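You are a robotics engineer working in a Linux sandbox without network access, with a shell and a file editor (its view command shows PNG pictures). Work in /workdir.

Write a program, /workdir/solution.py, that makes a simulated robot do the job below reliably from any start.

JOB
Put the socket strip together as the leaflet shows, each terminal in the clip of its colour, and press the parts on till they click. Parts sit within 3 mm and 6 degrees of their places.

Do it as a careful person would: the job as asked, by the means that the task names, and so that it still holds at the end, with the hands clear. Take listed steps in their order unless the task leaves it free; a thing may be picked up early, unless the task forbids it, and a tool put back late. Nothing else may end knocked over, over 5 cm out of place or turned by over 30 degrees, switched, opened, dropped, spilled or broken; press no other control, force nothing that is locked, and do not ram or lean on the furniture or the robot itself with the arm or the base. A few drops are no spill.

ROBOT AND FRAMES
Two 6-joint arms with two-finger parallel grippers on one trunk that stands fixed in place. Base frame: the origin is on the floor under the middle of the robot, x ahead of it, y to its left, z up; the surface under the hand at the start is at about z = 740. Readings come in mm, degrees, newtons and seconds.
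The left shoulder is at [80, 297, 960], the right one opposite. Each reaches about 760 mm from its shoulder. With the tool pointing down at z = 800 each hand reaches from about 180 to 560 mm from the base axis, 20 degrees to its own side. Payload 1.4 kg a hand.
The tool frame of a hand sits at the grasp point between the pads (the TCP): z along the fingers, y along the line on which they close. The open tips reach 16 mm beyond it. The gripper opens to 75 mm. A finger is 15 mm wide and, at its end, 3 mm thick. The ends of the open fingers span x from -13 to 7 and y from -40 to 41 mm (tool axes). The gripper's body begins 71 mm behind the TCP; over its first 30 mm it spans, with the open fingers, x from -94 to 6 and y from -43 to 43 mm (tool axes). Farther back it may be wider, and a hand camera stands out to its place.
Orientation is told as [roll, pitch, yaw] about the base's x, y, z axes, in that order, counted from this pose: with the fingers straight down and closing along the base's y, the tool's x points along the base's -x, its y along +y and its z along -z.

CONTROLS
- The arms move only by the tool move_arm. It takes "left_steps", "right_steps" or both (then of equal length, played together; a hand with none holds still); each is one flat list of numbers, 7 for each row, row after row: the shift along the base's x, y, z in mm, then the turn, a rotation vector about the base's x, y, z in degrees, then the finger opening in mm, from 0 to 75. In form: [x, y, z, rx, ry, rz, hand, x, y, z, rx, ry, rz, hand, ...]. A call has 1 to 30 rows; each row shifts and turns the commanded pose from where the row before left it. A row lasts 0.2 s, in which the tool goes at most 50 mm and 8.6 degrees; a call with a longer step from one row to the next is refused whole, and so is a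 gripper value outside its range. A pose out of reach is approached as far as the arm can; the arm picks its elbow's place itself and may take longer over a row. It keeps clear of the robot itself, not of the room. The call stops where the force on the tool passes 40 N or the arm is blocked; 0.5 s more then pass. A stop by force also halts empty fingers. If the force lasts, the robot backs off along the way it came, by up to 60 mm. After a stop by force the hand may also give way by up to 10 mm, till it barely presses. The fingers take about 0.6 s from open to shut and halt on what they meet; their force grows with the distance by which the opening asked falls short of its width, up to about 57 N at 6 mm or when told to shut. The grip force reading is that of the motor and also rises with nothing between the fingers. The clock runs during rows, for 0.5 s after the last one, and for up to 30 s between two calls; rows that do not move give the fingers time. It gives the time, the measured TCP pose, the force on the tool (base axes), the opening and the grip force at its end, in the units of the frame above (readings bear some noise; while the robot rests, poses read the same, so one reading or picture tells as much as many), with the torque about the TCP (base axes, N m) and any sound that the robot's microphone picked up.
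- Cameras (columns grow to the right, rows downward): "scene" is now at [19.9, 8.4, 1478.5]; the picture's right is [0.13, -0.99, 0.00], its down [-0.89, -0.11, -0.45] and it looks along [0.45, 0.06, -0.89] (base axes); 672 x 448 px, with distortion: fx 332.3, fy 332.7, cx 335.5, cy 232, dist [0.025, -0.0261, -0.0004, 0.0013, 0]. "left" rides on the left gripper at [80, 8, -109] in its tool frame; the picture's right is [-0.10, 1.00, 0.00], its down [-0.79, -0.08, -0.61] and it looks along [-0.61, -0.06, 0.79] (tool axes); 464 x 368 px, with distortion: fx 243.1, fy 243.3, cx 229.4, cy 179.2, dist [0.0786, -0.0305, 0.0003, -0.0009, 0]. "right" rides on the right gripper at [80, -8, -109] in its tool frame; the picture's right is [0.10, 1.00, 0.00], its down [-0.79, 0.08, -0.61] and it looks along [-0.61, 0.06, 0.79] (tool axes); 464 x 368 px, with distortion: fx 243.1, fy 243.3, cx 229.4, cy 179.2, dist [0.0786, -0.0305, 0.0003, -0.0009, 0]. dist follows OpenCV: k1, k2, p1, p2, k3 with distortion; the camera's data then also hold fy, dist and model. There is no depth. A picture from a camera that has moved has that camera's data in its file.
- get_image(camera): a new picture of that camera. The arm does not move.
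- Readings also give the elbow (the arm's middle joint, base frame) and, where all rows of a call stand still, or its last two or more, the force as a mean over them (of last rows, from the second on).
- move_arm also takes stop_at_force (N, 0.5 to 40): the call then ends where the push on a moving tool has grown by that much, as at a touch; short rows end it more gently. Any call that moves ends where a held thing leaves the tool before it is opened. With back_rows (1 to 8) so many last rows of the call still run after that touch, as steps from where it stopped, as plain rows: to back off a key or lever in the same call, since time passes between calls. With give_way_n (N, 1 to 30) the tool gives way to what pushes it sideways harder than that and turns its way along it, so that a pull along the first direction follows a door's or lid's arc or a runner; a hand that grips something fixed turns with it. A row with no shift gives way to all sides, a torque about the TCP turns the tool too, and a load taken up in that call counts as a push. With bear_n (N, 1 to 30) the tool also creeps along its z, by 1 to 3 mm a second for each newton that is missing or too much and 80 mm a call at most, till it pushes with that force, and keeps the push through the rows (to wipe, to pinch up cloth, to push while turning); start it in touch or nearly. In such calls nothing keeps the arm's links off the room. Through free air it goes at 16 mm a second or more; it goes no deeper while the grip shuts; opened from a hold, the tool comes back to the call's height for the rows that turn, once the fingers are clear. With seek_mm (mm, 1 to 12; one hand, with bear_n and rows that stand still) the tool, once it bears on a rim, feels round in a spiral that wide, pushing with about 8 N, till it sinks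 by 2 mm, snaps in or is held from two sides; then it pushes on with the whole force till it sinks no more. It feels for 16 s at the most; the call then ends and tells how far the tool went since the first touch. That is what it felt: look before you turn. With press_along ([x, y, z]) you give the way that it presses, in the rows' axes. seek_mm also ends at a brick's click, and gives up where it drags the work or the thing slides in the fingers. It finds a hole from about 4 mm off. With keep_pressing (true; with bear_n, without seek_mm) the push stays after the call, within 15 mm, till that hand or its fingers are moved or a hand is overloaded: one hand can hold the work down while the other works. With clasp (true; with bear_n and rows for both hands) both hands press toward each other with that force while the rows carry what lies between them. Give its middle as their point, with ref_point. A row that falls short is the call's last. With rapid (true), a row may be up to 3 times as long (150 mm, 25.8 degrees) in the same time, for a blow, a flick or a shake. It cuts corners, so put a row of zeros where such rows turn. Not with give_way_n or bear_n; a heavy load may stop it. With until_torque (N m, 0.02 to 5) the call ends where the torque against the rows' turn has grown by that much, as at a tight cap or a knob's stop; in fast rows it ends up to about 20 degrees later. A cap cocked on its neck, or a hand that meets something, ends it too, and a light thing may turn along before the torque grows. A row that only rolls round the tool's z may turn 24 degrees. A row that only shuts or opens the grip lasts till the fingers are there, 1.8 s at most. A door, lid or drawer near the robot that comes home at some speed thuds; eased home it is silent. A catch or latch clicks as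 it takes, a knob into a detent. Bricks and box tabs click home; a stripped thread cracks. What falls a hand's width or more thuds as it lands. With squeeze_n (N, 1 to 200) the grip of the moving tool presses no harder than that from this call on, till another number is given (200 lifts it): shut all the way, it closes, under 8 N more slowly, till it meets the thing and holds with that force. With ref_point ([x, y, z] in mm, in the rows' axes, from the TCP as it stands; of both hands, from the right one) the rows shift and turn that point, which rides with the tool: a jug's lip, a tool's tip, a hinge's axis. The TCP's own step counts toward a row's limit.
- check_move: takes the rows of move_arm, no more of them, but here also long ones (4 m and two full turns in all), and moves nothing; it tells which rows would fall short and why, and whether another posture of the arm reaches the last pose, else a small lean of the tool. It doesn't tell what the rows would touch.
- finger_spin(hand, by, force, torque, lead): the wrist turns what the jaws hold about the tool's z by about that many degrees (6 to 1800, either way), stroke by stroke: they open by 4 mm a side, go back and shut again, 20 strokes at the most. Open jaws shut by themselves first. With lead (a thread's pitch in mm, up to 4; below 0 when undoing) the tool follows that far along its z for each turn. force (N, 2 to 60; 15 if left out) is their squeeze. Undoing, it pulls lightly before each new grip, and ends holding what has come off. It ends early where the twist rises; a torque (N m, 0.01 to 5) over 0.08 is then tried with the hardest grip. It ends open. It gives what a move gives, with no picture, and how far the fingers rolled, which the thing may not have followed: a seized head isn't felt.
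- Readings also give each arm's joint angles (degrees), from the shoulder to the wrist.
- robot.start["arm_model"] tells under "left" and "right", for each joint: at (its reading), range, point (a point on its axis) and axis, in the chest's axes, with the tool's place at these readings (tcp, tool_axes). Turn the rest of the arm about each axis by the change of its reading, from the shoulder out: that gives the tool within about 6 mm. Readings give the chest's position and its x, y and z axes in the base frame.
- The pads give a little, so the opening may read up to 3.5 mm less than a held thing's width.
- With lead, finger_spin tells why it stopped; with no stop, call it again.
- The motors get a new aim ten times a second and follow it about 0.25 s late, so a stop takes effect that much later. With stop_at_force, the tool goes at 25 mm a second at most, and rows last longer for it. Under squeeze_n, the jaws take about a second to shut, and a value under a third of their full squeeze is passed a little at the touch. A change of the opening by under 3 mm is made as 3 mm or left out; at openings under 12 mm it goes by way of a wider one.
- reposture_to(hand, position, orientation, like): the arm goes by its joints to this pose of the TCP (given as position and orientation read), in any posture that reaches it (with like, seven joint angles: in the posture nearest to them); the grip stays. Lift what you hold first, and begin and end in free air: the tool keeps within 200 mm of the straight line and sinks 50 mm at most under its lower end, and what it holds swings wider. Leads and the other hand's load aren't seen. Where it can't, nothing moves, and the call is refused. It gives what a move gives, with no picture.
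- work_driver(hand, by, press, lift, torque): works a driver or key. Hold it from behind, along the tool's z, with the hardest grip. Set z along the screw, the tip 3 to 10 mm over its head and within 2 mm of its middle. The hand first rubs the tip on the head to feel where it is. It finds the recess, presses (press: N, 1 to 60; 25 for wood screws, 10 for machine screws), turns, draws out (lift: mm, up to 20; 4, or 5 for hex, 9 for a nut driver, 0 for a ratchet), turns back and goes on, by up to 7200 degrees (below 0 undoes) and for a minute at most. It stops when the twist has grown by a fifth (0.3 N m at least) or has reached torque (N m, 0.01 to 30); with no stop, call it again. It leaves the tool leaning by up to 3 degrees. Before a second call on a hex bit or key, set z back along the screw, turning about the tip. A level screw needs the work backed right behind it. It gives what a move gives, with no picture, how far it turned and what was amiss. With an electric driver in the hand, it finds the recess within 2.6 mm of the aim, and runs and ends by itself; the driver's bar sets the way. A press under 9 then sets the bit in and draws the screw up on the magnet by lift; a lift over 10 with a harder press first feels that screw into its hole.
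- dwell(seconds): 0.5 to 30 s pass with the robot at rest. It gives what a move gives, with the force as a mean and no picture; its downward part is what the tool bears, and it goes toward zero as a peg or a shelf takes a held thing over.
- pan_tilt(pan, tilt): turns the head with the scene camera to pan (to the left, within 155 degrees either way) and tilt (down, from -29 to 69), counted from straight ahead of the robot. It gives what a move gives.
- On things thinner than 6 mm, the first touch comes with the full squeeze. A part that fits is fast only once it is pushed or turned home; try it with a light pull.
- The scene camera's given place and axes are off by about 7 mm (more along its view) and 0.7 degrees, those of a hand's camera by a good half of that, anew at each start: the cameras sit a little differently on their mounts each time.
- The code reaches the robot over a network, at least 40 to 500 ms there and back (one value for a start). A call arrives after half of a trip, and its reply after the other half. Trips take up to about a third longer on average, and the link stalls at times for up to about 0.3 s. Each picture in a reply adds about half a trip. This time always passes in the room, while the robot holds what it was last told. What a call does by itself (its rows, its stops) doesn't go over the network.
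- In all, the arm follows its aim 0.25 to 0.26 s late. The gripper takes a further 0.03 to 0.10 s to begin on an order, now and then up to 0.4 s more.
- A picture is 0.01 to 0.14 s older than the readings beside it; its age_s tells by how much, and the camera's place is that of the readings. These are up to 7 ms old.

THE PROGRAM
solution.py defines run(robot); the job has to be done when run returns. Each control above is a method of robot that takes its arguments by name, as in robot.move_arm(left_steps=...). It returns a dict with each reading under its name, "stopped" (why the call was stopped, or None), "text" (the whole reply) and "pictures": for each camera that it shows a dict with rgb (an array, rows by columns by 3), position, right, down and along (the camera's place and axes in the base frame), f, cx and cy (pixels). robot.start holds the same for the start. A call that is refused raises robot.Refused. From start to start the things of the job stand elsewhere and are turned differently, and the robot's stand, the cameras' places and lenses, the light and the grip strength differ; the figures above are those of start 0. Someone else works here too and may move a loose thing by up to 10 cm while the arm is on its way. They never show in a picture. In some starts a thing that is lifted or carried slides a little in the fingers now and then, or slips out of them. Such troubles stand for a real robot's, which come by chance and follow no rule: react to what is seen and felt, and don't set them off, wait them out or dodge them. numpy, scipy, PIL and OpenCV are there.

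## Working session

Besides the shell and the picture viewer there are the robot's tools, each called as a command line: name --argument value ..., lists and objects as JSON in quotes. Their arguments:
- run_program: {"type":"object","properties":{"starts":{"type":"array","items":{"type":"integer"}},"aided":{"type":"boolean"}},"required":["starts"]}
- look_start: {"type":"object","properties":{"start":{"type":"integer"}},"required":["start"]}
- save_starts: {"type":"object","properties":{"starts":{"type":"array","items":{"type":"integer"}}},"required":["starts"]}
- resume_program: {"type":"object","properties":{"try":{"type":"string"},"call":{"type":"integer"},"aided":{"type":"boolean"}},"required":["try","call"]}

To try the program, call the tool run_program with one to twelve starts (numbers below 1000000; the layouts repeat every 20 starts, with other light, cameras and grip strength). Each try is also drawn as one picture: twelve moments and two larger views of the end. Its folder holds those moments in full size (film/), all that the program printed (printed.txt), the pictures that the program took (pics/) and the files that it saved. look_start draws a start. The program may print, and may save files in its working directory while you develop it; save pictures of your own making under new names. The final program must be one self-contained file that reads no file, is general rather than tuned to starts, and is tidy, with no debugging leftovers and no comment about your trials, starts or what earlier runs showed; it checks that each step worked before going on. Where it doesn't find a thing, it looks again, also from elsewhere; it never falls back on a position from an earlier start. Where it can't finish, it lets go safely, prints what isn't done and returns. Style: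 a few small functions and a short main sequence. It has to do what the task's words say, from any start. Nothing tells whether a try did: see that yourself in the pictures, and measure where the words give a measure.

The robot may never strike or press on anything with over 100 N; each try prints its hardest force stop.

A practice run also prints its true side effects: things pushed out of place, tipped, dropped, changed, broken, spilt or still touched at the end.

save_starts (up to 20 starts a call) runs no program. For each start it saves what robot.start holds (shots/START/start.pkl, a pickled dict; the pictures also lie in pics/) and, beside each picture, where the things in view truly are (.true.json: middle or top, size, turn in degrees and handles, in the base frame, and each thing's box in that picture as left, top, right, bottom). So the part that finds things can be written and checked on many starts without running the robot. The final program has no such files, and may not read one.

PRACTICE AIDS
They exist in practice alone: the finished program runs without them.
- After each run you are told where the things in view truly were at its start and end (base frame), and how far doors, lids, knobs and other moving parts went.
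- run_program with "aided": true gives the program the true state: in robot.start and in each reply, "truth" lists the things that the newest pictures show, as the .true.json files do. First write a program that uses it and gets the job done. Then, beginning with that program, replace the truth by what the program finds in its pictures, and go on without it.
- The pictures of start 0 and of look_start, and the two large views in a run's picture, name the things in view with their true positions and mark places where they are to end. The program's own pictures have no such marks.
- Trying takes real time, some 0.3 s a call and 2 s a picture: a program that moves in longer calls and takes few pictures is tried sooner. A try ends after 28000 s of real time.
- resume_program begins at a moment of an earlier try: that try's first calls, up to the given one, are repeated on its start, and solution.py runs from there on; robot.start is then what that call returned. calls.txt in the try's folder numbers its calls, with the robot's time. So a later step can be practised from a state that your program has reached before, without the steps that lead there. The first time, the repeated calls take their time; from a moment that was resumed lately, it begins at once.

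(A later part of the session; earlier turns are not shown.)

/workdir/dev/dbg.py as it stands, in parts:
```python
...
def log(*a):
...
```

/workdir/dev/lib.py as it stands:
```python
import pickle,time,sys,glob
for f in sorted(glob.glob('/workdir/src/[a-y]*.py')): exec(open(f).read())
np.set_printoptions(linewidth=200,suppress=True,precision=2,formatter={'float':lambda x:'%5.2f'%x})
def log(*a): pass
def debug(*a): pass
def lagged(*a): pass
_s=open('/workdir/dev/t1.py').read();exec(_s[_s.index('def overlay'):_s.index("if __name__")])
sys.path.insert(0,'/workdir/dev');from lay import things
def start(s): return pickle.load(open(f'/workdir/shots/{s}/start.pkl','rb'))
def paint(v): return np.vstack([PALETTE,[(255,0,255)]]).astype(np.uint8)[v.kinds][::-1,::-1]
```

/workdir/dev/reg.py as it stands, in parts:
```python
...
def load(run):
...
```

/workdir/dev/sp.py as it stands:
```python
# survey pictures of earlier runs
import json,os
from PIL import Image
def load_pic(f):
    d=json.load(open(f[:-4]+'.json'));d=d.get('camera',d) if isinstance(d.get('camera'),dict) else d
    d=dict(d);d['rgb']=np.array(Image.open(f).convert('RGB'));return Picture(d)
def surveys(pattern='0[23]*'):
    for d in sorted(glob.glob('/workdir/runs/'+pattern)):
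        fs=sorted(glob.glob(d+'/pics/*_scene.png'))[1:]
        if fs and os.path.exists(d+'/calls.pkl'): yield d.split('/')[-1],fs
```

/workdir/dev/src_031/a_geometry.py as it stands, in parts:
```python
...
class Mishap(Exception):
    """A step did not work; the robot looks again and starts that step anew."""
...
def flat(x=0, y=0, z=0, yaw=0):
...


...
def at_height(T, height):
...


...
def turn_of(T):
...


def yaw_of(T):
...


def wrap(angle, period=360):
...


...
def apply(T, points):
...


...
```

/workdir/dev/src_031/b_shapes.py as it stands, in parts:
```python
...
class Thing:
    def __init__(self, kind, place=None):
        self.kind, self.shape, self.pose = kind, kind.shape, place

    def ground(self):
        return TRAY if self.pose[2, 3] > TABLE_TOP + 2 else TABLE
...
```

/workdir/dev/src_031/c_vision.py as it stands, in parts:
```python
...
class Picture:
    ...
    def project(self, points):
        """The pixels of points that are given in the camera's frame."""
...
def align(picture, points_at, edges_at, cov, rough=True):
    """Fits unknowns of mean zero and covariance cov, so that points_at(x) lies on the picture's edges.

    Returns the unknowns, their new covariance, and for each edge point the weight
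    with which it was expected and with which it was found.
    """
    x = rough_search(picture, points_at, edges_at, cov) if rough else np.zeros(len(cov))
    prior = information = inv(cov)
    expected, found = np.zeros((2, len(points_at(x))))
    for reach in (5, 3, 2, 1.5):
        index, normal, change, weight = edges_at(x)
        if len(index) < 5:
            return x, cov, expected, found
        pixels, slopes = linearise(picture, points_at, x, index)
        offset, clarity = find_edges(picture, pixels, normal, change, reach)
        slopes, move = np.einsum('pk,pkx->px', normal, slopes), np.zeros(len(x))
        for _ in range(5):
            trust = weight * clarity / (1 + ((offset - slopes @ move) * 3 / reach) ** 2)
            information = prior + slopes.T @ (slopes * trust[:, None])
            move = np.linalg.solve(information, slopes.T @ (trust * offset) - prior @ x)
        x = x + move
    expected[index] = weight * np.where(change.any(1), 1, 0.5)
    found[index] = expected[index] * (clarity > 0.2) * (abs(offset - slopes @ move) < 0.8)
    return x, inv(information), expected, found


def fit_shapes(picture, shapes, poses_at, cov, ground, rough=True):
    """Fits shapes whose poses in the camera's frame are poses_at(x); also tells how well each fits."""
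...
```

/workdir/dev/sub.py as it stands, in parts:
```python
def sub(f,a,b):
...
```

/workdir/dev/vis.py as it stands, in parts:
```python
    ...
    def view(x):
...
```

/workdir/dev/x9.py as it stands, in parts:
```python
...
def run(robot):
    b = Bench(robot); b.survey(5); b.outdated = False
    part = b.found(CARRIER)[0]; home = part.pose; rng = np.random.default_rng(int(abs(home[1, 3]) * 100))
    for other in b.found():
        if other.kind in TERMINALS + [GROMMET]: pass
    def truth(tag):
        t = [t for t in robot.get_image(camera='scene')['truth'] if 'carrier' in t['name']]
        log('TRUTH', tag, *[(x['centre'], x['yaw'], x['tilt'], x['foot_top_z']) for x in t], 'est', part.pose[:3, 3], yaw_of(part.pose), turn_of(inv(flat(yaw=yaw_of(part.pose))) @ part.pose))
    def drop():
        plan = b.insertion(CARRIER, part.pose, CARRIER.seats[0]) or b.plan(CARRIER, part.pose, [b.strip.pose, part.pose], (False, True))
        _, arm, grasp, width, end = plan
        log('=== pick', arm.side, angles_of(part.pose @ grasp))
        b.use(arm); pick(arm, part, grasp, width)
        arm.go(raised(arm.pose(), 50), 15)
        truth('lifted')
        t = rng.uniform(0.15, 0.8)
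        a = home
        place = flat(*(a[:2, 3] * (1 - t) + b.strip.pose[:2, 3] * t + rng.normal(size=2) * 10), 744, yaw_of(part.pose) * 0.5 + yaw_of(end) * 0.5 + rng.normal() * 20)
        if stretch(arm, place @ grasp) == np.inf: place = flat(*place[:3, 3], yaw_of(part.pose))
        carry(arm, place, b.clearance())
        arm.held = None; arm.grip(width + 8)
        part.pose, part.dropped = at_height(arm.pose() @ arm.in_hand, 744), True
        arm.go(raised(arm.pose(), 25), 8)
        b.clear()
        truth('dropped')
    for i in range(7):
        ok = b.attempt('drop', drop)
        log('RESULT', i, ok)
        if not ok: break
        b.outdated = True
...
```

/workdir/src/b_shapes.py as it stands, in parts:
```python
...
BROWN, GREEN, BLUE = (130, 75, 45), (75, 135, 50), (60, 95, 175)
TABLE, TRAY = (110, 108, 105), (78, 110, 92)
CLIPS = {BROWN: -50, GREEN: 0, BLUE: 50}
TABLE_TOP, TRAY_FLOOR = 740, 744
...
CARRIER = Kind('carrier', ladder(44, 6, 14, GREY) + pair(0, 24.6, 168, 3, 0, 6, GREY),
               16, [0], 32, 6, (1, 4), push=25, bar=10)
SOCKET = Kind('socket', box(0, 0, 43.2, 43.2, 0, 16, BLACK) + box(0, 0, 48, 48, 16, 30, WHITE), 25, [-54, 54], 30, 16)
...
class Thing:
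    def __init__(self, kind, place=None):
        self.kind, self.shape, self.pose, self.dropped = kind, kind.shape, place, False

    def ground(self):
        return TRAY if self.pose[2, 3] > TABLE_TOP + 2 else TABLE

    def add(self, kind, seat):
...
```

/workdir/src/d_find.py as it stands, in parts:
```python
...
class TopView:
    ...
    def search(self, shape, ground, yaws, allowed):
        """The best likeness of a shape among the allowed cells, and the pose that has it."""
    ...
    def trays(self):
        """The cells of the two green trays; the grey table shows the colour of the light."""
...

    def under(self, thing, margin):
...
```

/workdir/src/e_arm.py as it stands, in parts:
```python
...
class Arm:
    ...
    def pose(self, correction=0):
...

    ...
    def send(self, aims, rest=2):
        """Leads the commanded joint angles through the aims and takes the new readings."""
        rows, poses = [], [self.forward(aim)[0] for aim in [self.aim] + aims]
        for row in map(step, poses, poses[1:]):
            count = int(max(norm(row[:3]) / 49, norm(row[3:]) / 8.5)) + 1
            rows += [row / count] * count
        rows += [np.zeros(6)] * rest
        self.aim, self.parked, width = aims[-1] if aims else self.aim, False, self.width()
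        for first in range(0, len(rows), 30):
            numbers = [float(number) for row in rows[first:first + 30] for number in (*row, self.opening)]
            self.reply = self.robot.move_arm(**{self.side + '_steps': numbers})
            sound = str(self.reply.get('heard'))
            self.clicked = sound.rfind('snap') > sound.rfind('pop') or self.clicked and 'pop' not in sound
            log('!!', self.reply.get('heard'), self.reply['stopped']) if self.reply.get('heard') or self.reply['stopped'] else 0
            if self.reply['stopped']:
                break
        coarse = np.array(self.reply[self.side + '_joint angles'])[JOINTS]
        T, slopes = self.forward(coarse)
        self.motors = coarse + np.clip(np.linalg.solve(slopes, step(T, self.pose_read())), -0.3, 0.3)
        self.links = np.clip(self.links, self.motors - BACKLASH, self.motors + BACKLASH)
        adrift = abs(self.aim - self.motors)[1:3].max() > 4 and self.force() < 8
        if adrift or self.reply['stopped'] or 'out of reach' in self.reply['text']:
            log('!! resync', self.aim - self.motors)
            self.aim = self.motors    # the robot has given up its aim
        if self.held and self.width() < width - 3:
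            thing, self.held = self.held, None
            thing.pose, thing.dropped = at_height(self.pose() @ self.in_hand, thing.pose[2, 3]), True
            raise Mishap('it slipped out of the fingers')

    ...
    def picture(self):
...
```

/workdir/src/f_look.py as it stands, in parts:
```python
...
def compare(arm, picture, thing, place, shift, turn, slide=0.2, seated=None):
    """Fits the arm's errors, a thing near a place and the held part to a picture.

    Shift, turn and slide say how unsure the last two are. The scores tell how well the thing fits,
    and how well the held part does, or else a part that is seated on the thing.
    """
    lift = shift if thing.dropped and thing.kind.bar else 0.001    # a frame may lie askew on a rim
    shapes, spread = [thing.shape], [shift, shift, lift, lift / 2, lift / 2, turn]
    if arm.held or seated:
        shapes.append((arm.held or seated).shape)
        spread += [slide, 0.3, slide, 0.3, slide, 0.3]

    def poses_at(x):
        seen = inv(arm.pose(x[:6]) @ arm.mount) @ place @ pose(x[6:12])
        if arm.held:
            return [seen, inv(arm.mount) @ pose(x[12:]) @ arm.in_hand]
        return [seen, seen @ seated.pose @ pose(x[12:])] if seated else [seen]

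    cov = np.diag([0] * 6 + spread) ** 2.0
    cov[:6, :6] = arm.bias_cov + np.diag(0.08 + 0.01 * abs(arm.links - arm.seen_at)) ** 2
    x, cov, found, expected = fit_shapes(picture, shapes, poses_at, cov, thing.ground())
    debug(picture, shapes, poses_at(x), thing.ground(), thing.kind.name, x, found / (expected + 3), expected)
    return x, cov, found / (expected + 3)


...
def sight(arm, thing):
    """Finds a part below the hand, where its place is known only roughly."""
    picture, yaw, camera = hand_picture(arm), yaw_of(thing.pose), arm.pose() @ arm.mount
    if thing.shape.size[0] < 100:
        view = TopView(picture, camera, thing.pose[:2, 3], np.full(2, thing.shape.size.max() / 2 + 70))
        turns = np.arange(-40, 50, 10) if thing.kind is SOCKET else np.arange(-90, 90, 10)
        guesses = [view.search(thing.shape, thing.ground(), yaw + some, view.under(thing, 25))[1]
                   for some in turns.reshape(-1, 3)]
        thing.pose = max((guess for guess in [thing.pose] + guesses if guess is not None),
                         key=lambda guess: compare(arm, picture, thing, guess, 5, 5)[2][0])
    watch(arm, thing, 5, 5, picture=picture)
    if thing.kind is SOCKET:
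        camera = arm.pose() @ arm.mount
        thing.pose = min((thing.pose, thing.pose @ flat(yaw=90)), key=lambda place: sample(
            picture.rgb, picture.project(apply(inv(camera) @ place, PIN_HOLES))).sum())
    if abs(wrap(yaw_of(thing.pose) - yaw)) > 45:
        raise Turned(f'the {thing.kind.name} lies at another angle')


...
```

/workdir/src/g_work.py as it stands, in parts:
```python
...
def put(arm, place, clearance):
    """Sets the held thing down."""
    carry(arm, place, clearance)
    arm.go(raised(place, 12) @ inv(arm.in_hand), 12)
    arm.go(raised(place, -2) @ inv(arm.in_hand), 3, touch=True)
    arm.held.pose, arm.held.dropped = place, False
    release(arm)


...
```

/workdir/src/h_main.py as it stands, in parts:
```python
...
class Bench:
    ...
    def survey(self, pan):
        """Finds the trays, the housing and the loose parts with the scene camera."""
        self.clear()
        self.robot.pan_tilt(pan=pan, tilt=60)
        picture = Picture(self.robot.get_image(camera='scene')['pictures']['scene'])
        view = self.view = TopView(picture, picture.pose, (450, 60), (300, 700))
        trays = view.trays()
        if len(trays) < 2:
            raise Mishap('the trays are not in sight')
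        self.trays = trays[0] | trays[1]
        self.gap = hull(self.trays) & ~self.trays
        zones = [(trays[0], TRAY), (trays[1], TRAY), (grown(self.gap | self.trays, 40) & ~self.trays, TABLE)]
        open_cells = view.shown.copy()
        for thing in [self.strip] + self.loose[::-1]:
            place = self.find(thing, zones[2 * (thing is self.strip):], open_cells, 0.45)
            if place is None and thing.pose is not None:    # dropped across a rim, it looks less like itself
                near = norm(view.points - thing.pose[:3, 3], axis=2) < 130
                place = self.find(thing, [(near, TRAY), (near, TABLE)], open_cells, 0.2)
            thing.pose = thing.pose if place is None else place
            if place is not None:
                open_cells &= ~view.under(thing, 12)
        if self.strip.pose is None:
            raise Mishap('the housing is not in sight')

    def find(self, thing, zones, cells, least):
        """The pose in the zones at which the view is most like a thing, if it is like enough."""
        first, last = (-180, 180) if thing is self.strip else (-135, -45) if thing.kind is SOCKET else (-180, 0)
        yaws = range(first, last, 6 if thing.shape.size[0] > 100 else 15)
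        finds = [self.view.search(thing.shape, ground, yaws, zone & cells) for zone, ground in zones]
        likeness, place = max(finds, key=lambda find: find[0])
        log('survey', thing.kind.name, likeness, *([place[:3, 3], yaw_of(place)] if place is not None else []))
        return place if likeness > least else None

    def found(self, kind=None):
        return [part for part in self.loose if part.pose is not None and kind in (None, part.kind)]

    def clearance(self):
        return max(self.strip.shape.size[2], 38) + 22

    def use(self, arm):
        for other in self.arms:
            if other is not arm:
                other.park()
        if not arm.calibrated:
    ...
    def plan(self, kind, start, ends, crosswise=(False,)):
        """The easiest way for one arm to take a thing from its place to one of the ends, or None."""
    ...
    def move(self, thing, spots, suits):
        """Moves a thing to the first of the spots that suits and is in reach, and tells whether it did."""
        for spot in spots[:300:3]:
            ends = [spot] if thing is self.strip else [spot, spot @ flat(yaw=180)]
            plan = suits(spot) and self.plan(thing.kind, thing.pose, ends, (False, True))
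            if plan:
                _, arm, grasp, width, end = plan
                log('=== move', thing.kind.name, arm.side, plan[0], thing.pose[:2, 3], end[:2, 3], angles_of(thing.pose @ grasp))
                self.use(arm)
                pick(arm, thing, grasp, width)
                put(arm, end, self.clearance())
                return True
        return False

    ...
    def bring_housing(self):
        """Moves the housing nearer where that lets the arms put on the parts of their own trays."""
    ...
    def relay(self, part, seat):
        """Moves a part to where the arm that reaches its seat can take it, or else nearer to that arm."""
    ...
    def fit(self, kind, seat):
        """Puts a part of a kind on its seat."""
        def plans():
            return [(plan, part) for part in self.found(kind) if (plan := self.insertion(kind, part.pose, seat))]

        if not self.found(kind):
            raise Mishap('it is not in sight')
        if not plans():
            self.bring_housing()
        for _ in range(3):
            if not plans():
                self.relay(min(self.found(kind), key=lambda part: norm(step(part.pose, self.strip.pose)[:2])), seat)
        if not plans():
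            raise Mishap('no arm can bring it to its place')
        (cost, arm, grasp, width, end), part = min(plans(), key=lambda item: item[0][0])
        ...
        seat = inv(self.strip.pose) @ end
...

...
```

```bash
cd /workdir && cat > dev/dr.py <<'EOF'
# 6-DoF search for the dropped carrier in scene pictures
exec(open('/workdir/dev/lib.py').read());exec(open('/workdir/dev/sp.py').read())
def cases(runs=('033_*','031_start24')):
  for pat in runs:
    for d in sorted(glob.glob('/workdir/runs/'+pat)):
        c=pickle.load(open(d+'/calls.pkl','rb'));fs=sorted(glob.glob(d+'/pics/*_scene.png'))[1:];i=0;last=None
        for j,(n,nm,kw,o) in enumerate(c):
            if nm=='get_image' and kw['camera']=='scene':
                f=fs[i];i+=1
                t=[t for t in o['truth'] if 'carrier' in t['name']]
                if c[j-1][1]=='pan_tilt' and t and n>6 and (last is None or norm(np.array(t[0]['centre'])-last)>5):
                    last=np.array(t[0]['centre']);yield d.split('/')[-1],f,t[0]
if __name__=='__main__':
  ims=[]
  for name,f,t in cases():
    p=load_pic(f);T=flat(*t['centre'][:2],t['centre'][2]-7,t['yaw']);out=[]
    for g in (TABLE,TRAY):
        best=(0,)
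        for s in (1,-1):
            place=T@pose([0,0,0,0,s*t['tilt'],0])
            pa=lambda x:[inv(p.pose)@place@pose(x)]
            t0=time.time();x,_,fo,ex=fit_shapes(p,[CARRIER.shape],pa,np.diag([10,10,5,4,4,4])**2.,g);dt=time.time()-t0
            best=max(best,(fo[0]/(ex[0]+3),x.round(1).tolist()))
        out.append('%.2f %s'%best)
    print(name,f[-13:],t['centre'],t['tilt'],*out,'%.2fs'%dt)
    u,v=p.project(apply(inv(p.pose),T[:3,3])).astype(int);ims.append(cv2.resize(p.rgb[v-55:v+55,u-70:u+70],None,fx=2,fy=2,interpolation=cv2.INTER_CUBIC))
  ims+=[ims[0]*0]*(-len(ims)%4)
  cv2.imwrite('/workdir/pics/m0.png',np.vstack([np.hstack(ims[i:i+4]) for i in range(0,len(ims),4)])[...,::-1].clip(0,255).astype(np.uint8))
EOF
python dev/dr.py
```

```text
033_start20 037_scene.png [429.0, 276.0, 759.0] 8 0.80 [7.6, 2.0, 3.3, 0.8, 0.6, 1.4] 0.60 [8.7, 2.4, 7.2, 4.3, 11.9, -0.2] 0.32s
033_start20 057_scene.png [435.0, 297.0, 762.0] 10 0.82 [5.4, -2.3, 3.2, 5.8, -4.0, -0.3] 0.58 [8.1, 2.5, -0.7, 7.6, 7.3, -5.6] 0.22s
033_start20 079_scene.png [439.0, 229.0, 755.0] 5 0.82 [7.2, -2.8, 2.6, 3.3, -2.5, -0.5] 0.58 [8.6, 2.3, 0.2, 7.0, 3.5, -1.8] 0.29s
033_start20 102_scene.png [421.0, 261.0, 758.0] 7 0.77 [7.4, 1.2, 1.9, 0.9, 0.4, 1.3] 0.65 [5.7, 3.8, 4.8, 8.1, -0.4, 0.8] 0.23s
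033_start24 035_scene.png [518.0, 364.0, 758.0] 5 0.63 [4.8, 5.8, -0.9, 1.7, -8.8, 1.2] 0.56 [3.9, 6.9, -2.4, 0.4, -9.5, 0.4] 0.26s
033_start24 055_scene.png [489.0, 250.0, 750.0] 2 0.39 [6.7, 7.1, 0.4, -9.5, -1.5, 2.2] 0.56 [5.5, 8.4, 2.0, 0.2, -0.5, 1.9] 0.23s
033_start24 075_scene.png [500.0, 252.0, 750.0] 2 0.62 [6.1, 2.4, -0.1, -4.6, 1.9, -1.3] 0.65 [6.2, 5.7, 1.9, 5.6, 2.6, -1.8] 0.30s
033_start24 098_scene.png [504.0, 271.0, 754.0] 5 0.68 [5.5, 4.3, -0.1, 1.2, -0.7, 0.1] 0.60 [5.8, 10.3, 3.2, -2.5, 6.8, 2.1] 0.19s
033_start29 043_scene.png [445.0, 178.0, 785.0] 0 0.85 [-0.2, -2.6, -0.2, -0.3, -0.4, -0.9] 0.54 [-0.3, 2.8, 0.2, 3.4, -0.3, -0.7] 0.31s
033_start34 037_scene.png [395.0, 174.0, 772.0] 14 0.55 [2.0, 7.2, 1.5, 3.0, 0.2, -0.2] 0.59 [-2.0, 10.1, -1.2, 4.6, -1.2, -0.9] 0.27s
031_start24 248_scene.png [384.0, 367.0, 758.0] 4 0.55 [2.6, 6.1, -0.1, 0.4, -0.2, 0.2] 0.72 [0.8, 6.0, -2.1, 0.9, -7.8, -0.1] 0.27s
```

View /workdir/pics/m0.png

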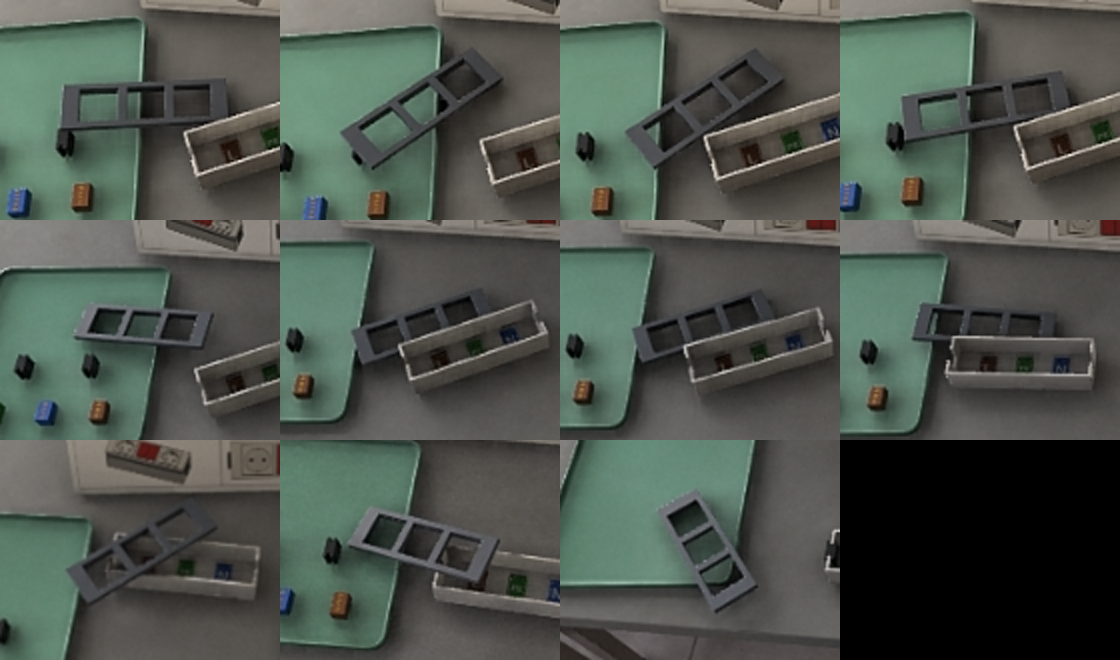

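```bash
cd /workdir && cat > dev/dr2.py <<'EOF'
__name__='x';exec(open('/workdir/dev/dr.py').read())
G=tuple((np.array(TRAY)*float(sys.argv[1])+np.array(TABLE)*(1-float(sys.argv[1]))));N=int(sys.argv[2])
rng=np.random.default_rng(1)
for name,f,t in cases():
    p=load_pic(f);T0=flat(*(np.array(t['centre'][:2])+rng.normal(size=2)*20),744,t['yaw']+rng.normal()*10)
    res=[];t0=time.time();r=np.random.default_rng(0)
    def fit(place,sd):
        pa=lambda x:[inv(p.pose)@place@pose(x)]
        x,_,fo,ex=fit_shapes(p,[CARRIER.shape],pa,np.diag(sd)**2.,G)
        return fo[0]/(ex[0]+3),place@pose(x)
    for i in range(N):
        res.append(fit(T0@pose(r.normal(size=6)*[22,22,12,0,7,12]+[0,0,15,0,0,0]),[14,14,5,3,4,6]))
    res.sort(key=lambda a:-a[0])
    res=sorted([max(fit(T,[4,4,5,3,4,2]),(s,T),key=lambda a:a[0]) for s,T in res[:6]],key=lambda a:-a[0])+res[6:]
    ok=lambda T:norm(apply(T,np.array([0,0,7.]))[:2]-t['centre'][:2])<18 and abs(wrap(yaw_of(T)-t['yaw']))<5
    good=[s for s,T in res if ok(T)];bad=[s for s,T in res if not ok(T)];T=res[0][1]
    print(name,f[-13:-10],'tilt',t['tilt'],'good %.2f x%d bad %.2f'%(max(good+[0]),len(good),max(bad)),apply(T,np.array([0,0,7.]))-t['centre'],turn_of(inv(flat(yaw=yaw_of(T)))@T),'%.0fs'%(time.time()-t0),flush=True)
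EOF
(python dev/dr2.py 0.3 50 > /tmp/a.txt &); python dev/dr2.py 0.15 50; sleep 8; cat /tmp/a.txt
```

```text
033_start20 037 tilt 8 good 0.86 x33 bad 0.82 [-1.86 -12.35 12.08] [ 0.04  9.53  0.00] 23s
033_start20 057 tilt 10 good 0.86 x25 bad 0.77 [ 7.82 -3.29 -5.85] [ 6.08  3.96  0.21] 27s
033_start20 079 tilt 5 good 0.82 x30 bad 0.80 [-7.45 -13.41 20.96] [ 1.25  6.11  0.07] 23s
033_start20 102 tilt 7 good 0.83 x32 bad 0.77 [-0.06 -10.43  8.43] [ 0.19  6.76  0.01] 22s
033_start24 035 tilt 5 good 0.79 x35 bad 0.77 [ 7.00 -4.37 -3.54] [ 1.99 -5.00 -0.09] 23s
033_start24 055 tilt 2 good 0.55 x22 bad 0.52 [ 2.87 -4.93  1.02] [ 0.42 -0.03 -0.00] 22s
033_start24 075 tilt 2 good 0.67 x26 bad 0.63 [ 1.20 -5.78  6.23] [-5.27 -2.84  0.13] 22s
033_start24 098 tilt 5 good 0.69 x15 bad 0.49 [ 7.02 -4.48 -4.28] [ 1.28  4.55  0.05] 21s
033_start29 043 tilt 0 good 0.83 x11 bad 0.80 [-2.23 -2.07  0.43] [-0.31  1.70 -0.00] 21s
033_start34 037 tilt 14 good 0.64 x30 bad 0.65 [20.87  4.07 -25.90] [ 2.83 -9.67 -0.24] 23s
031_start24 248 tilt 4 good 0.72 x20 bad 0.69 [ 0.05 -8.79  4.89] [ 0.66 -5.20 -0.03] 16s
033_start20 037 tilt 8 good 0.86 x36 bad 0.81 [-0.41 -11.10  9.46] [ 0.35 10.30  0.03] 24s
033_start20 057 tilt 10 good 0.84 x24 bad 0.79 [ 6.06 -4.24 -3.00] [ 5.89  3.23  0.17] 23s
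033_start20 079 tilt 5 good 0.83 x31 bad 0.80 [-7.47 -13.43 20.94] [ 1.16  6.15  0.06] 22s
033_start20 102 tilt 7 good 0.84 x35 bad 0.78 [-0.27 -10.31  8.70] [ 0.24  6.23  0.01] 22s
033_start24 035 tilt 5 good 0.83 x38 bad 0.80 [ 1.45 -8.20  4.68] [ 1.28 -4.95 -0.06] 19s
033_start24 055 tilt 2 good 0.54 x22 bad 0.52 [ 0.26 -5.73  5.01] [-0.73 -3.93  0.03] 17s
033_start24 075 tilt 2 good 0.67 x29 bad 0.61 [ 0.92 -5.85  6.32] [-3.49 -2.76  0.08] 21s
033_start24 098 tilt 5 good 0.65 x16 bad 0.49 [ 7.14 -4.23 -4.25] [ 0.73  4.37  0.03] 22s
033_start29 043 tilt 0 good 0.82 x10 bad 0.76 [-2.43 -1.67  0.39] [-0.28  0.70 -0.00] 21s
033_start34 037 tilt 14 good 0.68 x30 bad 0.69 [18.13  2.37 -20.09] [ 4.61 -11.40 -0.46] 22s
031_start24 248 tilt 4 good 0.81 x24 bad 0.75 [ 2.40 -6.45  0.09] [ 0.44 -4.67 -0.02] 21s
```

```bash
cd /workdir && python - <<'EOF'
exec(open('dev/sub.py').read())
f='src/b_shapes.py'
sub(f,'''        self.kind, self.shape, self.pose, self.dropped = kind, kind.shape, place, False
''','''        self.kind, self.shape, self.pose = kind, kind.shape, place
        self.askew = False    # a frame that was dropped may lie on a rim or on the housing
''')
sub(f,'''        return TRAY if self.pose[2, 3] > TABLE_TOP + 2 else TABLE
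''','''        return EITHER if self.askew else TRAY if self.pose[2, 3] > TABLE_TOP + 2 else TABLE

    def guesses(self, *spread):
        """Poses round the supposed one."""
        return [self.pose @ pose(x) for x in np.random.default_rng().normal(size=(24, 6)) * spread]
''')
sub(f,'''TABLE, TRAY = (110, 108, 105), (78, 110, 92)''','''TABLE, TRAY, EITHER = (110, 108, 105), (78, 110, 92), (100, 109, 101)''')
sub('src/e_arm.py','''thing.pose, thing.dropped = at_height(self.pose() @ self.in_hand, thing.pose[2, 3]), True''','''thing.pose, thing.askew = at_height(self.pose() @ self.in_hand, thing.pose[2, 3]), thing.kind.bar > 0''')
sub('src/g_work.py','arm.held.dropped','arm.held.askew')
f='src/f_look.py'
sub(f,'''    lift = shift if thing.dropped and thing.kind.bar else 0.001    # a frame may lie askew on a rim
''','''    lift = shift if thing.askew else 0.001
''')
sub(f,'''    if thing.shape.size[0] < 100:
''','''    guesses = thing.guesses(8, 8, 12, 3, 4, 2) if thing.askew else []
    if thing.shape.size[0] < 100:
''')
sub(f,'''        thing.pose = max((guess for guess in [thing.pose] + guesses if guess is not None),
                         key=lambda guess: compare(arm, picture, thing, guess, 5, 5)[2][0])
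''','''    if guesses:
        fits = [(compare(arm, picture, thing, at, 5, 5), at) for at in [thing.pose] + guesses if at is not None]
        (x, _, _), at = max(fits, key=lambda fit: fit[0][2][0])
        thing.pose = at @ pose(x[6:12])
''')
f='src/d_find.py'
open(f,'a').write('''
def fallen(picture, thing):
    """The pose of a frame that lies askew near where it was dropped."""
    def fit(place):
        x, _, found, expected = fit_shapes(picture, [thing.shape], lambda x: [inv(picture.pose) @ place @ pose(x)],
                                           np.diag([14, 14, 5, 3, 4, 6]) ** 2, EITHER)
        return found[0] / (expected[0] + 3), place @ pose(x)

    thing.pose = flat(*thing.pose[:2, 3], TRAY_FLOOR + 12, yaw_of(thing.pose))
    return max(map(fit, thing.guesses(25, 25, 5, 0, 5, 14)), key=lambda find: find[0])[1]

''')
f='src/h_main.py'
s=open(f).read()
a=s.index("            place = self.find(thing, zones[2");b=s.index("    def found(")
s=s[:a]+'''            first, last = (-180, 180) if thing is self.strip else (-135, -45) if thing.kind is SOCKET else (-180, 0)
            yaws = range(first, last, 6 if thing.shape.size[0] > 100 else 15)
            finds = [view.search(thing.shape, ground, yaws, zone & open_cells)
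                     for zone, ground in zones[2 * (thing is self.strip):]]
            likeness, place = max(finds, key=lambda find: find[0])
            log('survey', thing.kind.name, likeness, *([place[:3, 3], yaw_of(place)] if place is not None else []))
            if likeness > 0.45:
                thing.pose = place
                thing.askew &= not self.trays[view.under(thing, 8)].all()
                open_cells &= ~view.under(thing, 12)
            if thing.askew:
                thing.pose = fallen(picture, thing)
                log('fallen', thing.pose[:3, 3], yaw_of(thing.pose), turn_of(inv(flat(yaw=yaw_of(thing.pose))) @ thing.pose))
        if self.strip.pose is None:
            raise Mishap('the housing is not in sight')

'''+s[b:]
open(f,'w').write(s)
sub(f,'''self.plan(thing.kind, thing.pose, ends, (False, True))''','''self.plan(thing.kind, thing.pose, ends, {True, thing.askew})''')
sub(f,'''        if not plans():
            self.bring_housing()
''','''        if self.found(kind)[0].askew:
            self.relay(self.found(kind)[0], seat)
        if not plans():
            self.bring_housing()
''')
s=open('dev/x9.py').read()
s=s.replace("part.dropped","part.askew").replace("    def drop():\n","    def drop():\n        if part.askew: b.relay(part, CARRIER.seats[0]); truth('relaid')\n")
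s=s.replace("range(7)","range(5)")
open('dev/x9.py','w').write(s)
EOF
tail -22 src/d_find.py; dev/build.sh x9.py
```

```text
    def trays(self):
        """The cells of the two green trays; the grey table shows the colour of the light."""
        rgb = cv2.GaussianBlur(self.rgb, (0, 0), 1) + 10
        red, green, blue = np.moveaxis(rgb / np.median(rgb[self.shown], 0), -1, 0)
        count, patches = cv2.connectedComponents(((green > 1.2 * red) & (green > blue) & self.shown).astype(np.uint8))
        return sorted((hull(patches == patch) for patch in range(1, count)), key=np.sum)[-2:]

    def under(self, thing, margin):
        return (abs(apply(inv(thing.pose), self.points)[..., :2]) < thing.shape.size[:2] / 2 + margin).all(2)



def fallen(picture, thing):
    """The pose of a frame that lies askew near where it was dropped."""
    def fit(place):
        x, _, found, expected = fit_shapes(picture, [thing.shape], lambda x: [inv(picture.pose) @ place @ pose(x)],
                                           np.diag([14, 14, 5, 3, 4, 6]) ** 2, EITHER)
        return found[0] / (expected[0] + 3), place @ pose(x)

    thing.pose = flat(*thing.pose[:2, 3], TRAY_FLOOR + 12, yaw_of(thing.pose))
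    return max(map(fit, thing.guesses(25, 25, 5, 0, 5, 14)), key=lambda find: find[0])[1]
```

run_program --starts '[24,20,29,34]' --aided true

```text
start 24: the program ran to its end; ended at 328 s after 95 calls; force stops 0; side effects: none; picture: runs/034_start24/film.png
truly, at the start (base frame, mm): socket housing middle [460.0, 174.0, 759.0], turned -64.0 degrees; cable grommet middle [441.0, 511.0, 756.0], turned -85.0 degrees; cable grommet middle [449.0, 421.0, 756.0], turned -85.0 degrees; brown terminal middle [382.0, 390.0, 752.0], turned -85.0 degrees; green terminal middle [369.0, 529.0, 752.0], turned -85.0 degrees; blue terminal middle [375.0, 460.0, 752.0], turned -85.0 degrees; carrier frame middle [550.0, 476.0, 751.0], turned -85.0 degrees; socket module middle [456.0, -52.0, 759.0], turned -90.0 degrees; socket module middle [455.0, -212.0, 759.0], turned -90.0 degrees; switch module middle [455.0, -132.0, 757.0], turned -90.0 degrees; switch rocker middle [375.0, -92.0, 750.0], turned -90.0 degrees; switch rocker middle [375.0, -172.0, 750.0], turned -90.0 degrees; cover frame middle [550.0, -133.0, 750.0], turned -90.0 degrees; green terminal tray middle [475.0, 469.0, 746.0], turned -85.0 degrees; green module tray middle [475.0, -132.0, 746.0], turned -90.0 degrees; spray rose middle [640.0, -455.0, 754.0], turned -90.0 degrees
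truly, at the end (base frame, mm): socket housing middle [458.0, 172.0, 759.0], turned -62.0 degrees; cable grommet middle [441.0, 511.0, 756.0], turned -85.0 degrees; cable grommet middle [449.0, 421.0, 756.0], turned -85.0 degrees; brown terminal middle [382.0, 390.0, 752.0], turned -85.0 degrees; blue terminal middle [375.0, 460.0, 752.0], turned -85.0 degrees; carrier frame middle [496.0, 258.0, 750.0], turned -47.0 degrees; socket module middle [456.0, -52.0, 759.0], turned -90.0 degrees; socket module middle [455.0, -212.0, 759.0], turned -90.0 degrees; switch module middle [455.0, -132.0, 757.0], turned -90.0 degrees; switch rocker middle [375.0, -92.0, 750.0], turned -90.0 degrees; switch rocker middle [375.0, -172.0, 750.0], turned -90.0 degrees; cover frame middle [550.0, -133.0, 750.0], turned -90.0 degrees; green terminal tray middle [475.0, 469.0, 746.0], turned -85.0 degrees; socket leaflet middle [763.0, 207.0, 873.0], turned -90.0 degrees; green module tray middle [475.0, -132.0, 746.0], turned -90.0 degrees; spray rose middle [640.0, -455.0, 754.0], turned -90.0 degrees

start 20: the program ran to its end; ended at 476 s after 182 calls; force stops 0; side effects: none; picture: runs/034_start20/film.png
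truly, at the start (base frame, mm): socket housing middle [400.0, 121.0, 759.0], turned -65.0 degrees; cable grommet middle [358.0, 449.0, 756.0], turned -80.0 degrees; cable grommet middle [374.0, 360.0, 756.0], turned -80.0 degrees; brown terminal middle [309.0, 323.0, 752.0], turned -80.0 degrees; green terminal middle [285.0, 461.0, 752.0], turned -80.0 degrees; blue terminal middle [297.0, 392.0, 752.0], turned -80.0 degrees; carrier frame middle [469.0, 423.0, 751.0], turned -80.0 degrees; socket module middle [376.0, -86.0, 759.0], turned -93.0 degrees; socket module middle [367.0, -245.0, 759.0], turned -93.0 degrees; switch module middle [371.0, -166.0, 757.0], turned -93.0 degrees; switch rocker middle [294.0, -121.0, 750.0], turned -93.0 degrees; switch rocker middle [289.0, -201.0, 750.0], turned -93.0 degrees; cover frame middle [466.0, -171.0, 750.0], turned -93.0 degrees; green module tray middle [391.0, -167.0, 746.0], turned -93.0 degrees; green terminal tray middle [395.0, 410.0, 746.0], turned -80.0 degrees; socket leaflet middle [680.0, 110.0, 873.0], turned -90.0 degrees
truly, at the end (base frame, mm): socket housing middle [400.0, 121.0, 759.0], turned -65.0 degrees; cable grommet middle [358.0, 449.0, 756.0], turned -80.0 degrees; cable grommet middle [379.0, 362.0, 757.0], turned -90.0 degrees; brown terminal middle [309.0, 323.0, 752.0], turned -80.0 degrees; green terminal middle [285.0, 461.0, 752.0], turned -80.0 degrees; blue terminal middle [297.0, 392.0, 752.0], turned -80.0 degrees; carrier frame middle [443.0, 320.0, 758.0], turned -106.0 degrees; socket module middle [376.0, -86.0, 759.0], turned -93.0 degrees; socket module middle [367.0, -245.0, 759.0], turned -93.0 degrees; switch module middle [371.0, -166.0, 757.0], turned -93.0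 degrees; switch rocker middle [294.0, -121.0, 750.0], turned -93.0 degrees; switch rocker middle [289.0, -201.0, 750.0], turned -93.0 degrees; cover frame middle [466.0, -171.0, 750.0], turned -93.0 degrees; green terminal tray middle [395.0, 410.0, 746.0], turned -80.0 degrees; spray rose middle [540.0, -505.0, 754.0], turned -90.0 degrees; swirl ring middle [540.0, -580.0, 754.0], turned -90.0 degrees

start 29: the program ran to its end; ended at 480 s after 171 calls; force stops 0; side effects: none; picture: runs/034_start29/film.png
truly, at the start (base frame, mm): socket housing middle [441.0, 126.0, 759.0], turned -91.0 degrees; cable grommet middle [324.0, 429.0, 756.0], turned -88.0 degrees; cable grommet middle [327.0, 339.0, 756.0], turned -88.0 degrees; brown terminal middle [259.0, 311.0, 752.0], turned -88.0 degrees; green terminal middle [253.0, 451.0, 752.0], turned -88.0 degrees; blue terminal middle [256.0, 381.0, 752.0], turned -88.0 degrees; carrier frame middle [452.0, 373.0, 751.0], turned -76.0 degrees; socket module middle [365.0, -67.0, 759.0], turned -92.0 degrees; socket module middle [358.0, -227.0, 759.0], turned -92.0 degrees; switch module middle [361.0, -147.0, 757.0], turned -92.0 degrees; switch rocker middle [283.0, -104.0, 750.0], turned -92.0 degrees; switch rocker middle [280.0, -184.0, 750.0], turned -92.0 degrees; cover frame middle [456.0, -151.0, 750.0], turned -92.0 degrees; green module tray middle [381.0, -148.0, 746.0], turned -92.0 degrees; green terminal tray middle [356.0, 385.0, 746.0], turned -88.0 degrees; socket leaflet middle [674.0, 104.0, 873.0], turned -83.0 degrees
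truly, at the end (base frame, mm): socket housing middle [441.0, 126.0, 759.0], turned -91.0 degrees; cable grommet middle [324.0, 429.0, 756.0], turned -88.0 degrees; cable grommet middle [327.0, 339.0, 756.0], turned -88.0 degrees; brown terminal middle [259.0, 311.0, 752.0], turned -88.0 degrees; green terminal middle [253.0, 451.0, 752.0], turned -88.0 degrees; blue terminal middle [256.0, 381.0, 752.0], turned -88.0 degrees; carrier frame middle [436.0, 259.0, 774.0], turned -89.0 degrees; socket module middle [365.0, -67.0, 759.0], turned -92.0 degrees; socket module middle [358.0, -227.0, 759.0], turned -92.0 degrees; switch module middle [361.0, -147.0, 757.0], turned -92.0 degrees; switch rocker middle [283.0, -104.0, 750.0], turned -92.0 degrees; switch rocker middle [280.0, -184.0, 750.0], turned -92.0 degrees; cover frame middle [456.0, -151.0, 750.0], turned -92.0 degrees; green terminal tray middle [356.0, 385.0, 746.0], turned -88.0 degrees; spray rose middle [540.0, -505.0, 754.0], turned -90.0 degrees; swirl ring middle [540.0, -580.0, 754.0], turned -90.0 degrees

start 34: the program ran to its end; ended at 584 s after 212 calls; force stops 0; side effects: none; picture: runs/034_start34/film.png
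truly, at the start (base frame, mm): socket housing middle [360.0, 55.0, 759.0], turned -93.0 degrees; cable grommet middle [381.0, 377.0, 756.0], turned -89.0 degrees; cable grommet middle [383.0, 287.0, 756.0], turned -89.0 degrees; brown terminal middle [314.0, 261.0, 752.0], turned -89.0 degrees; green terminal middle [311.0, 401.0, 752.0], turned -89.0 degrees; blue terminal middle [312.0, 331.0, 752.0], turned -89.0 degrees; carrier frame middle [487.0, 334.0, 751.0], turned -89.0 degrees; socket module middle [362.0, -115.0, 759.0], turned -92.0 degrees; socket module middle [356.0, -275.0, 759.0], turned -92.0 degrees; switch module middle [359.0, -195.0, 757.0], turned -92.0 degrees; switch rocker middle [281.0, -152.0, 750.0], turned -92.0 degrees; switch rocker middle [278.0, -231.0, 750.0], turned -92.0 degrees; cover frame middle [454.0, -198.0, 750.0], turned -92.0 degrees; green module tray middle [379.0, -195.0, 746.0], turned -92.0 degrees; green terminal tray middle [412.0, 333.0, 746.0], turned -89.0 degrees; socket leaflet middle [680.0, 60.0, 873.0], turned -90.0 degrees
truly, at the end (base frame, mm): socket housing middle [398.0, 54.0, 759.0], turned -126.0 degrees; cable grommet middle [381.0, 377.0, 756.0], turned -89.0 degrees; cable grommet middle [383.0, 287.0, 756.0], turned -89.0 degrees; brown terminal middle [314.0, 261.0, 752.0], turned -89.0 degrees; green terminal middle [311.0, 401.0, 752.0], turned -89.0 degrees; blue terminal middle [312.0, 331.0, 752.0], turned -89.0 degrees; carrier frame middle [469.0, 179.0, 768.0], turned -80.0 degrees; socket module middle [362.0, -115.0, 759.0], turned -92.0 degrees; socket module middle [356.0, -275.0, 759.0], turned -92.0 degrees; switch module middle [359.0, -195.0, 757.0], turned -92.0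 degrees; switch rocker middle [281.0, -152.0, 750.0], turned -92.0 degrees; switch rocker middle [278.0, -232.0, 750.0], turned -92.0 degrees; cover frame middle [454.0, -199.0, 750.0], turned -92.0 degrees; green terminal tray middle [412.0, 333.0, 746.0], turned -89.0 degrees; spray rose middle [540.0, -555.0, 754.0], turned -90.0 degrees; green module tray middle [379.0, -196.0, 746.0], turned -92.0 degrees
```

```bash
cd /workdir && for s in 24 20 29 34; do echo "## $s"; grep "TRUTH [dr]\|MISHAP\|fallen\|RESULT.*False\|=== move\|!! [^r]\|grasp err" runs/034_start$s/log.txt | sed 's/ est .*//' | cut -c1-150 | awk '/TRUTH dropped/{f=1} f' | awk '/grasp err/{n++; last=$0; next} {if(n) print last, "x" n; n=0; print}' | head -36; done
```

```text
## 24
[32] TRUTH dropped ([519.0, 366.0, 758.0], -94.0, 5, [743.0, 774.0])
[34] fallen [521.96 358.54 753.63] -92.74 [ 1.54 -4.62 -0.06]
[34] === move carrier left 4.15 [521.96 358.54] [352.5 117.5] [ -4.81 -16.49  -1.49]
[42] grasp err [ 1.05 -0.52  0.05  0.18 -0.18  0.01] x2
[50] TRUTH relaid ([352.0, 126.0, 747.0], -90.0, 0, [740.0, 754.0])
[57] grasp err [ 0.16 -0.84 -0.22  0.11  0.15  0.13] x1
[67] TRUTH dropped ([496.0, 258.0, 750.0], -47.0, 2, [739.0, 761.0])
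[69] fallen [493.02 249.65 753.64] -45.34 [0.62 4.33 0.02]
[69] === move carrier left 4.49 [493.02 249.65] [517.5 462.5] [  4.5  -15.57  43.5 ]
[75] MISHAP drop the carrier is not where it was
[79] fallen [497.26 251.93 746.65] -45.46 [0.95 4.27 0.04]
[79] === move carrier left 4.63 [497.26 251.93] [517.5 462.5] [  4.44 -15.91  43.4 ]
[85] MISHAP drop the carrier is not where it was
[89] fallen [498.63 253.61 748.25] -47.93 [0.81 0.39 0.  ]
[89] === move carrier left 4.08 [498.63 253.61] [352.5 102.5] [  0.41 -15.81  41.96]
[95] MISHAP drop the carrier is not where it was
[95] RESULT 2 False
## 20
[28] TRUTH dropped ([430.0, 276.0, 759.0], -78.0, 8, [739.0, 779.0])
[30] fallen [430.37 266.84 759.46] -76.76 [-0.08  9.03 -0.01]
[30] === move carrier left 3.97 [430.37 266.84] [450. 425.] [  9.34 -14.73  10.83]
[40] grasp err [ 1.13  0.32  0.78 -0.02 -0.13 -0.13] x3
[48] TRUTH relaid ([444.0, 428.0, 751.0], -89.0, 0, [744.0, 758.0])
[65] grasp err [ 0.57  0.36  0.67  0.05 -0.26  0.14] x6
[75] TRUTH dropped ([437.0, 298.0, 762.0], -43.0, 11, [738.0, 786.0])
[77] fallen [443.28 293.64 751.8 ] -46.45 [5.36 3.51 0.16]
[77] === move carrier left 4.53 [443.28 293.64] [427.5 402.5] [  3.73 -20.34  42.58]
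[85] grasp err [-1.16 -0.18 -0.9  -0.17 -0.01 -0.17] x2
[93] TRUTH relaid ([421.0, 405.0, 751.0], -90.0, 0, [744.0, 758.0])
[100] grasp err [-1.77  0.16 -0.73  0.05  0.26  0.02] x1
[110] TRUTH dropped ([437.0, 228.0, 755.0], -72.0, 5, [739.0, 771.0])
[112] fallen [437.62 218.38 757.3 ] -72.14 [0.64 4.24 0.02]
[112] === move carrier left 4.06 [437.62 218.38] [450. 425.] [  4.4  -15.6   16.72]
[118] grasp err [-1.2  -1.21  0.24 -0.07 -0.46 -0.3 ] x1
[126] TRUTH relaid ([442.0, 427.0, 751.0], -90.0, 0, [744.0, 758.0])
[133] grasp err [ 0.19  0.21 -0.89  0.05 -0.18  0.02] x1
[143] TRUTH dropped ([424.0, 264.0, 770.0], -94.0, 15, [741.0, 798.0])
[145] fallen [432.11 258.76 756.73] -93.55 [-6.57 -8.2   0.47]
[145] === move carrier left 3.33 [432.11 258.76] [457.5 425. ] [-8.24 -8.27 -1.41]
[151] grasp err [-2.22  0.88 -1.17 -0.42  0.14  0.21] x1
[159] TRUTH relaid ([449.0, 428.0, 751.0], -89.0, 0, [744.0, 758.0])
[172] grasp err [ 1.47  0.74  0.21  0.16 -0.51  0.06] x4
[182] TRUTH dropped ([443.0, 320.0, 758.0], -106.0, 4, [743.0, 772.0])
## 29
[31] TRUTH dropped ([446.0, 178.0, 785.0], -48.0, 0, [778.0, 792.0])
[33] fallen [452.32 178.73 765.29] -47.79 [0.66 2.18 0.01]
[33] === move carrier left 4.07 [452.32 178.73] [352.5 140. ] [  2.26 -15.65  41.63]
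[41] grasp err [-1.13 -0.03 -0.33  0.   -0.06 -0.15] x2
[49] TRUTH relaid ([355.0, 144.0, 747.0], -89.0, 0, [740.0, 754.0])
[56] grasp err [-0.53  0.42 -0.25 -0.03 -0.2   0.16] x1
[66] TRUTH dropped ([445.0, 281.0, 770.0], -101.0, 14, [741.0, 800.0])
[68] fallen [443.58 278.82 764.33] -100.36 [  4.08 -10.95  -0.39]
[68] === move carrier left 4.38 [443.58 278.82] [352.5 140. ] [-11.56 -18.81  -7.38]
[76] grasp err [ 1.26 -0.28 -0.26 -0.25 -0.16  0.03] x2
[84] TRUTH relaid ([355.0, 142.0, 747.0], -89.0, 0, [740.0, 754.0])
[91] grasp err [ 0.29 -0.34 -0.54  0.23 -0.23 -0.08] x1
[101] TRUTH dropped ([420.0, 347.0, 756.0], -96.0, 3, [743.0, 768.0])
[103] fallen [413.56 342.5  758.38] -97.46 [-0.61 -4.45  0.02]
[103] === move carrier left 3.93 [413.56 342.5 ] [412.5 380. ] [ -4.6  -14.35  -6.27]
[109] grasp err [-0.35 -0.02 -1.11 -0.12  0.07 -0.11] x1
[117] TRUTH relaid ([413.0, 381.0, 751.0], -88.0, 0, [744.0, 758.0])
[128] grasp err [ 1.5  -0.11  0.41  0.11 -0.47  0.08] x3
[138] TRUTH dropped ([431.0, 179.0, 785.0], -112.0, 0, [778.0, 792.0])
[140] fallen [444.38 183.86 753.51] -109.81 [1.05 4.85 0.04]
[140] === move carrier left 4.10 [444.38 183.86] [352.5 140. ] [  5.05 -16.   -21.12]
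[146] grasp err [-0.38 -1.45 -0.69 -0.28  0.06 -0.25] x1
[154] TRUTH relaid ([355.0, 142.0, 747.0], -89.0, 0, [740.0, 754.0])
[161] grasp err [-0.92  0.89 -1.14  0.17 -0.16 -0.16] x1
[171] TRUTH dropped ([436.0, 259.0, 774.0], -89.0, 16, [741.0, 807.0])
## 34
[28] TRUTH dropped ([395.0, 174.0, 772.0], -106.0, 15, [742.0, 803.0])
[30] fallen [407.86 173.96 755.23] -106.34 [  0.85 -13.16  -0.1 ]
[30] === move carrier left 4.05 [407.86 173.96] [457.5 320. ] [-13.67 -15.45 -12.83]
[38] grasp err [ 1.25  0.47 -0.12  0.05 -0.4  -0.05] x2
[46] TRUTH relaid ([447.0, 320.0, 751.0], -90.0, 0, [744.0, 758.0])
[53] grasp err [-1.44 -0.82 -1.2   0.32  0.28  0.31] x1
[63] TRUTH dropped ([428.0, 149.0, 755.0], -76.0, 5, [739.0, 771.0])
[65] fallen [430.86 146.7  755.71] -74.13 [-0.12  8.68 -0.01]
[65] === move carrier left 3.97 [430.86 146.7 ] [457.5 320. ] [  8.98 -14.7   13.55]
[73] grasp err [-0.08 -0.04 -0.83 -0.04  0.1   0.04] x2
[81] TRUTH relaid ([446.0, 321.0, 751.0], -90.0, 0, [744.0, 758.0])
[88] grasp err [-0.56  0.13 -0.99  0.09  0.03  0.05] x1
[98] TRUTH dropped ([439.0, 212.0, 759.0], -83.0, 6, [743.0, 776.0])
[100] fallen [449.52 210.66 749.09] -82.75 [ 0.03 -4.07 -0.  ]
[100] === move carrier left 4.00 [449.52 210.66] [465. 320.] [ -4.21 -14.99   8.34]
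[108] grasp err [-1.99  0.66  0.29  0.1   0.09  0.12] x2
[116] TRUTH relaid ([453.0, 321.0, 751.0], -90.0, 0, [744.0, 758.0])
[125] grasp err [-1.27 -0.28 -0.94  0.01 -0.01 -0.17] x2
[135] TRUTH dropped ([383.0, 128.0, 773.0], -103.0, 24, [751.0, 795.0])
[137] fallen [389.96 126.42 765.74] -102.21 [ 4.35 -0.71 -0.03]
[137] === move carrier left 4.44 [389.96 126.42] [457.5 320. ] [ -0.75 -19.35 -12.02]
[153] grasp err [ 2.65 -5.2  -6.51 -0.41  1.59 -3.61] x6
[155] MISHAP drop the grasp missed
[159] fallen [457.63 102.52 753.87] -121.37 [  2.91 -10.2   -0.26]
[159] === move carrier left 4.27 [457.63 102.52] [457.5 327.5] [-10.7  -17.68 -28.61]
[175] grasp err [ 3.34  0.39  0.57  0.03 -0.11 -0.38] x6
[177] MISHAP drop the grasp missed
[181] fallen [473.58 101.17 752.3 ] -128.66 [  0.4  -15.6   -0.05]
[181] === move carrier left 3.98 [473.58 101.17] [457.5 320. ] [-16.16 -14.84 -34.53]
[187] grasp err [ 0.32 -0.53 -1.17  0.23  0.5  -0.4 ] x1
[195] TRUTH relaid ([462.0, 318.0, 751.0], -91.0, 0, [744.0, 758.0])
[202] grasp err [-0.05 -0.81 -0.13  0.09  0.16 -0.2 ] x1
[212] TRUTH dropped ([469.0, 179.0, 768.0], -80.0, 12, [741.0, 795.0])
```

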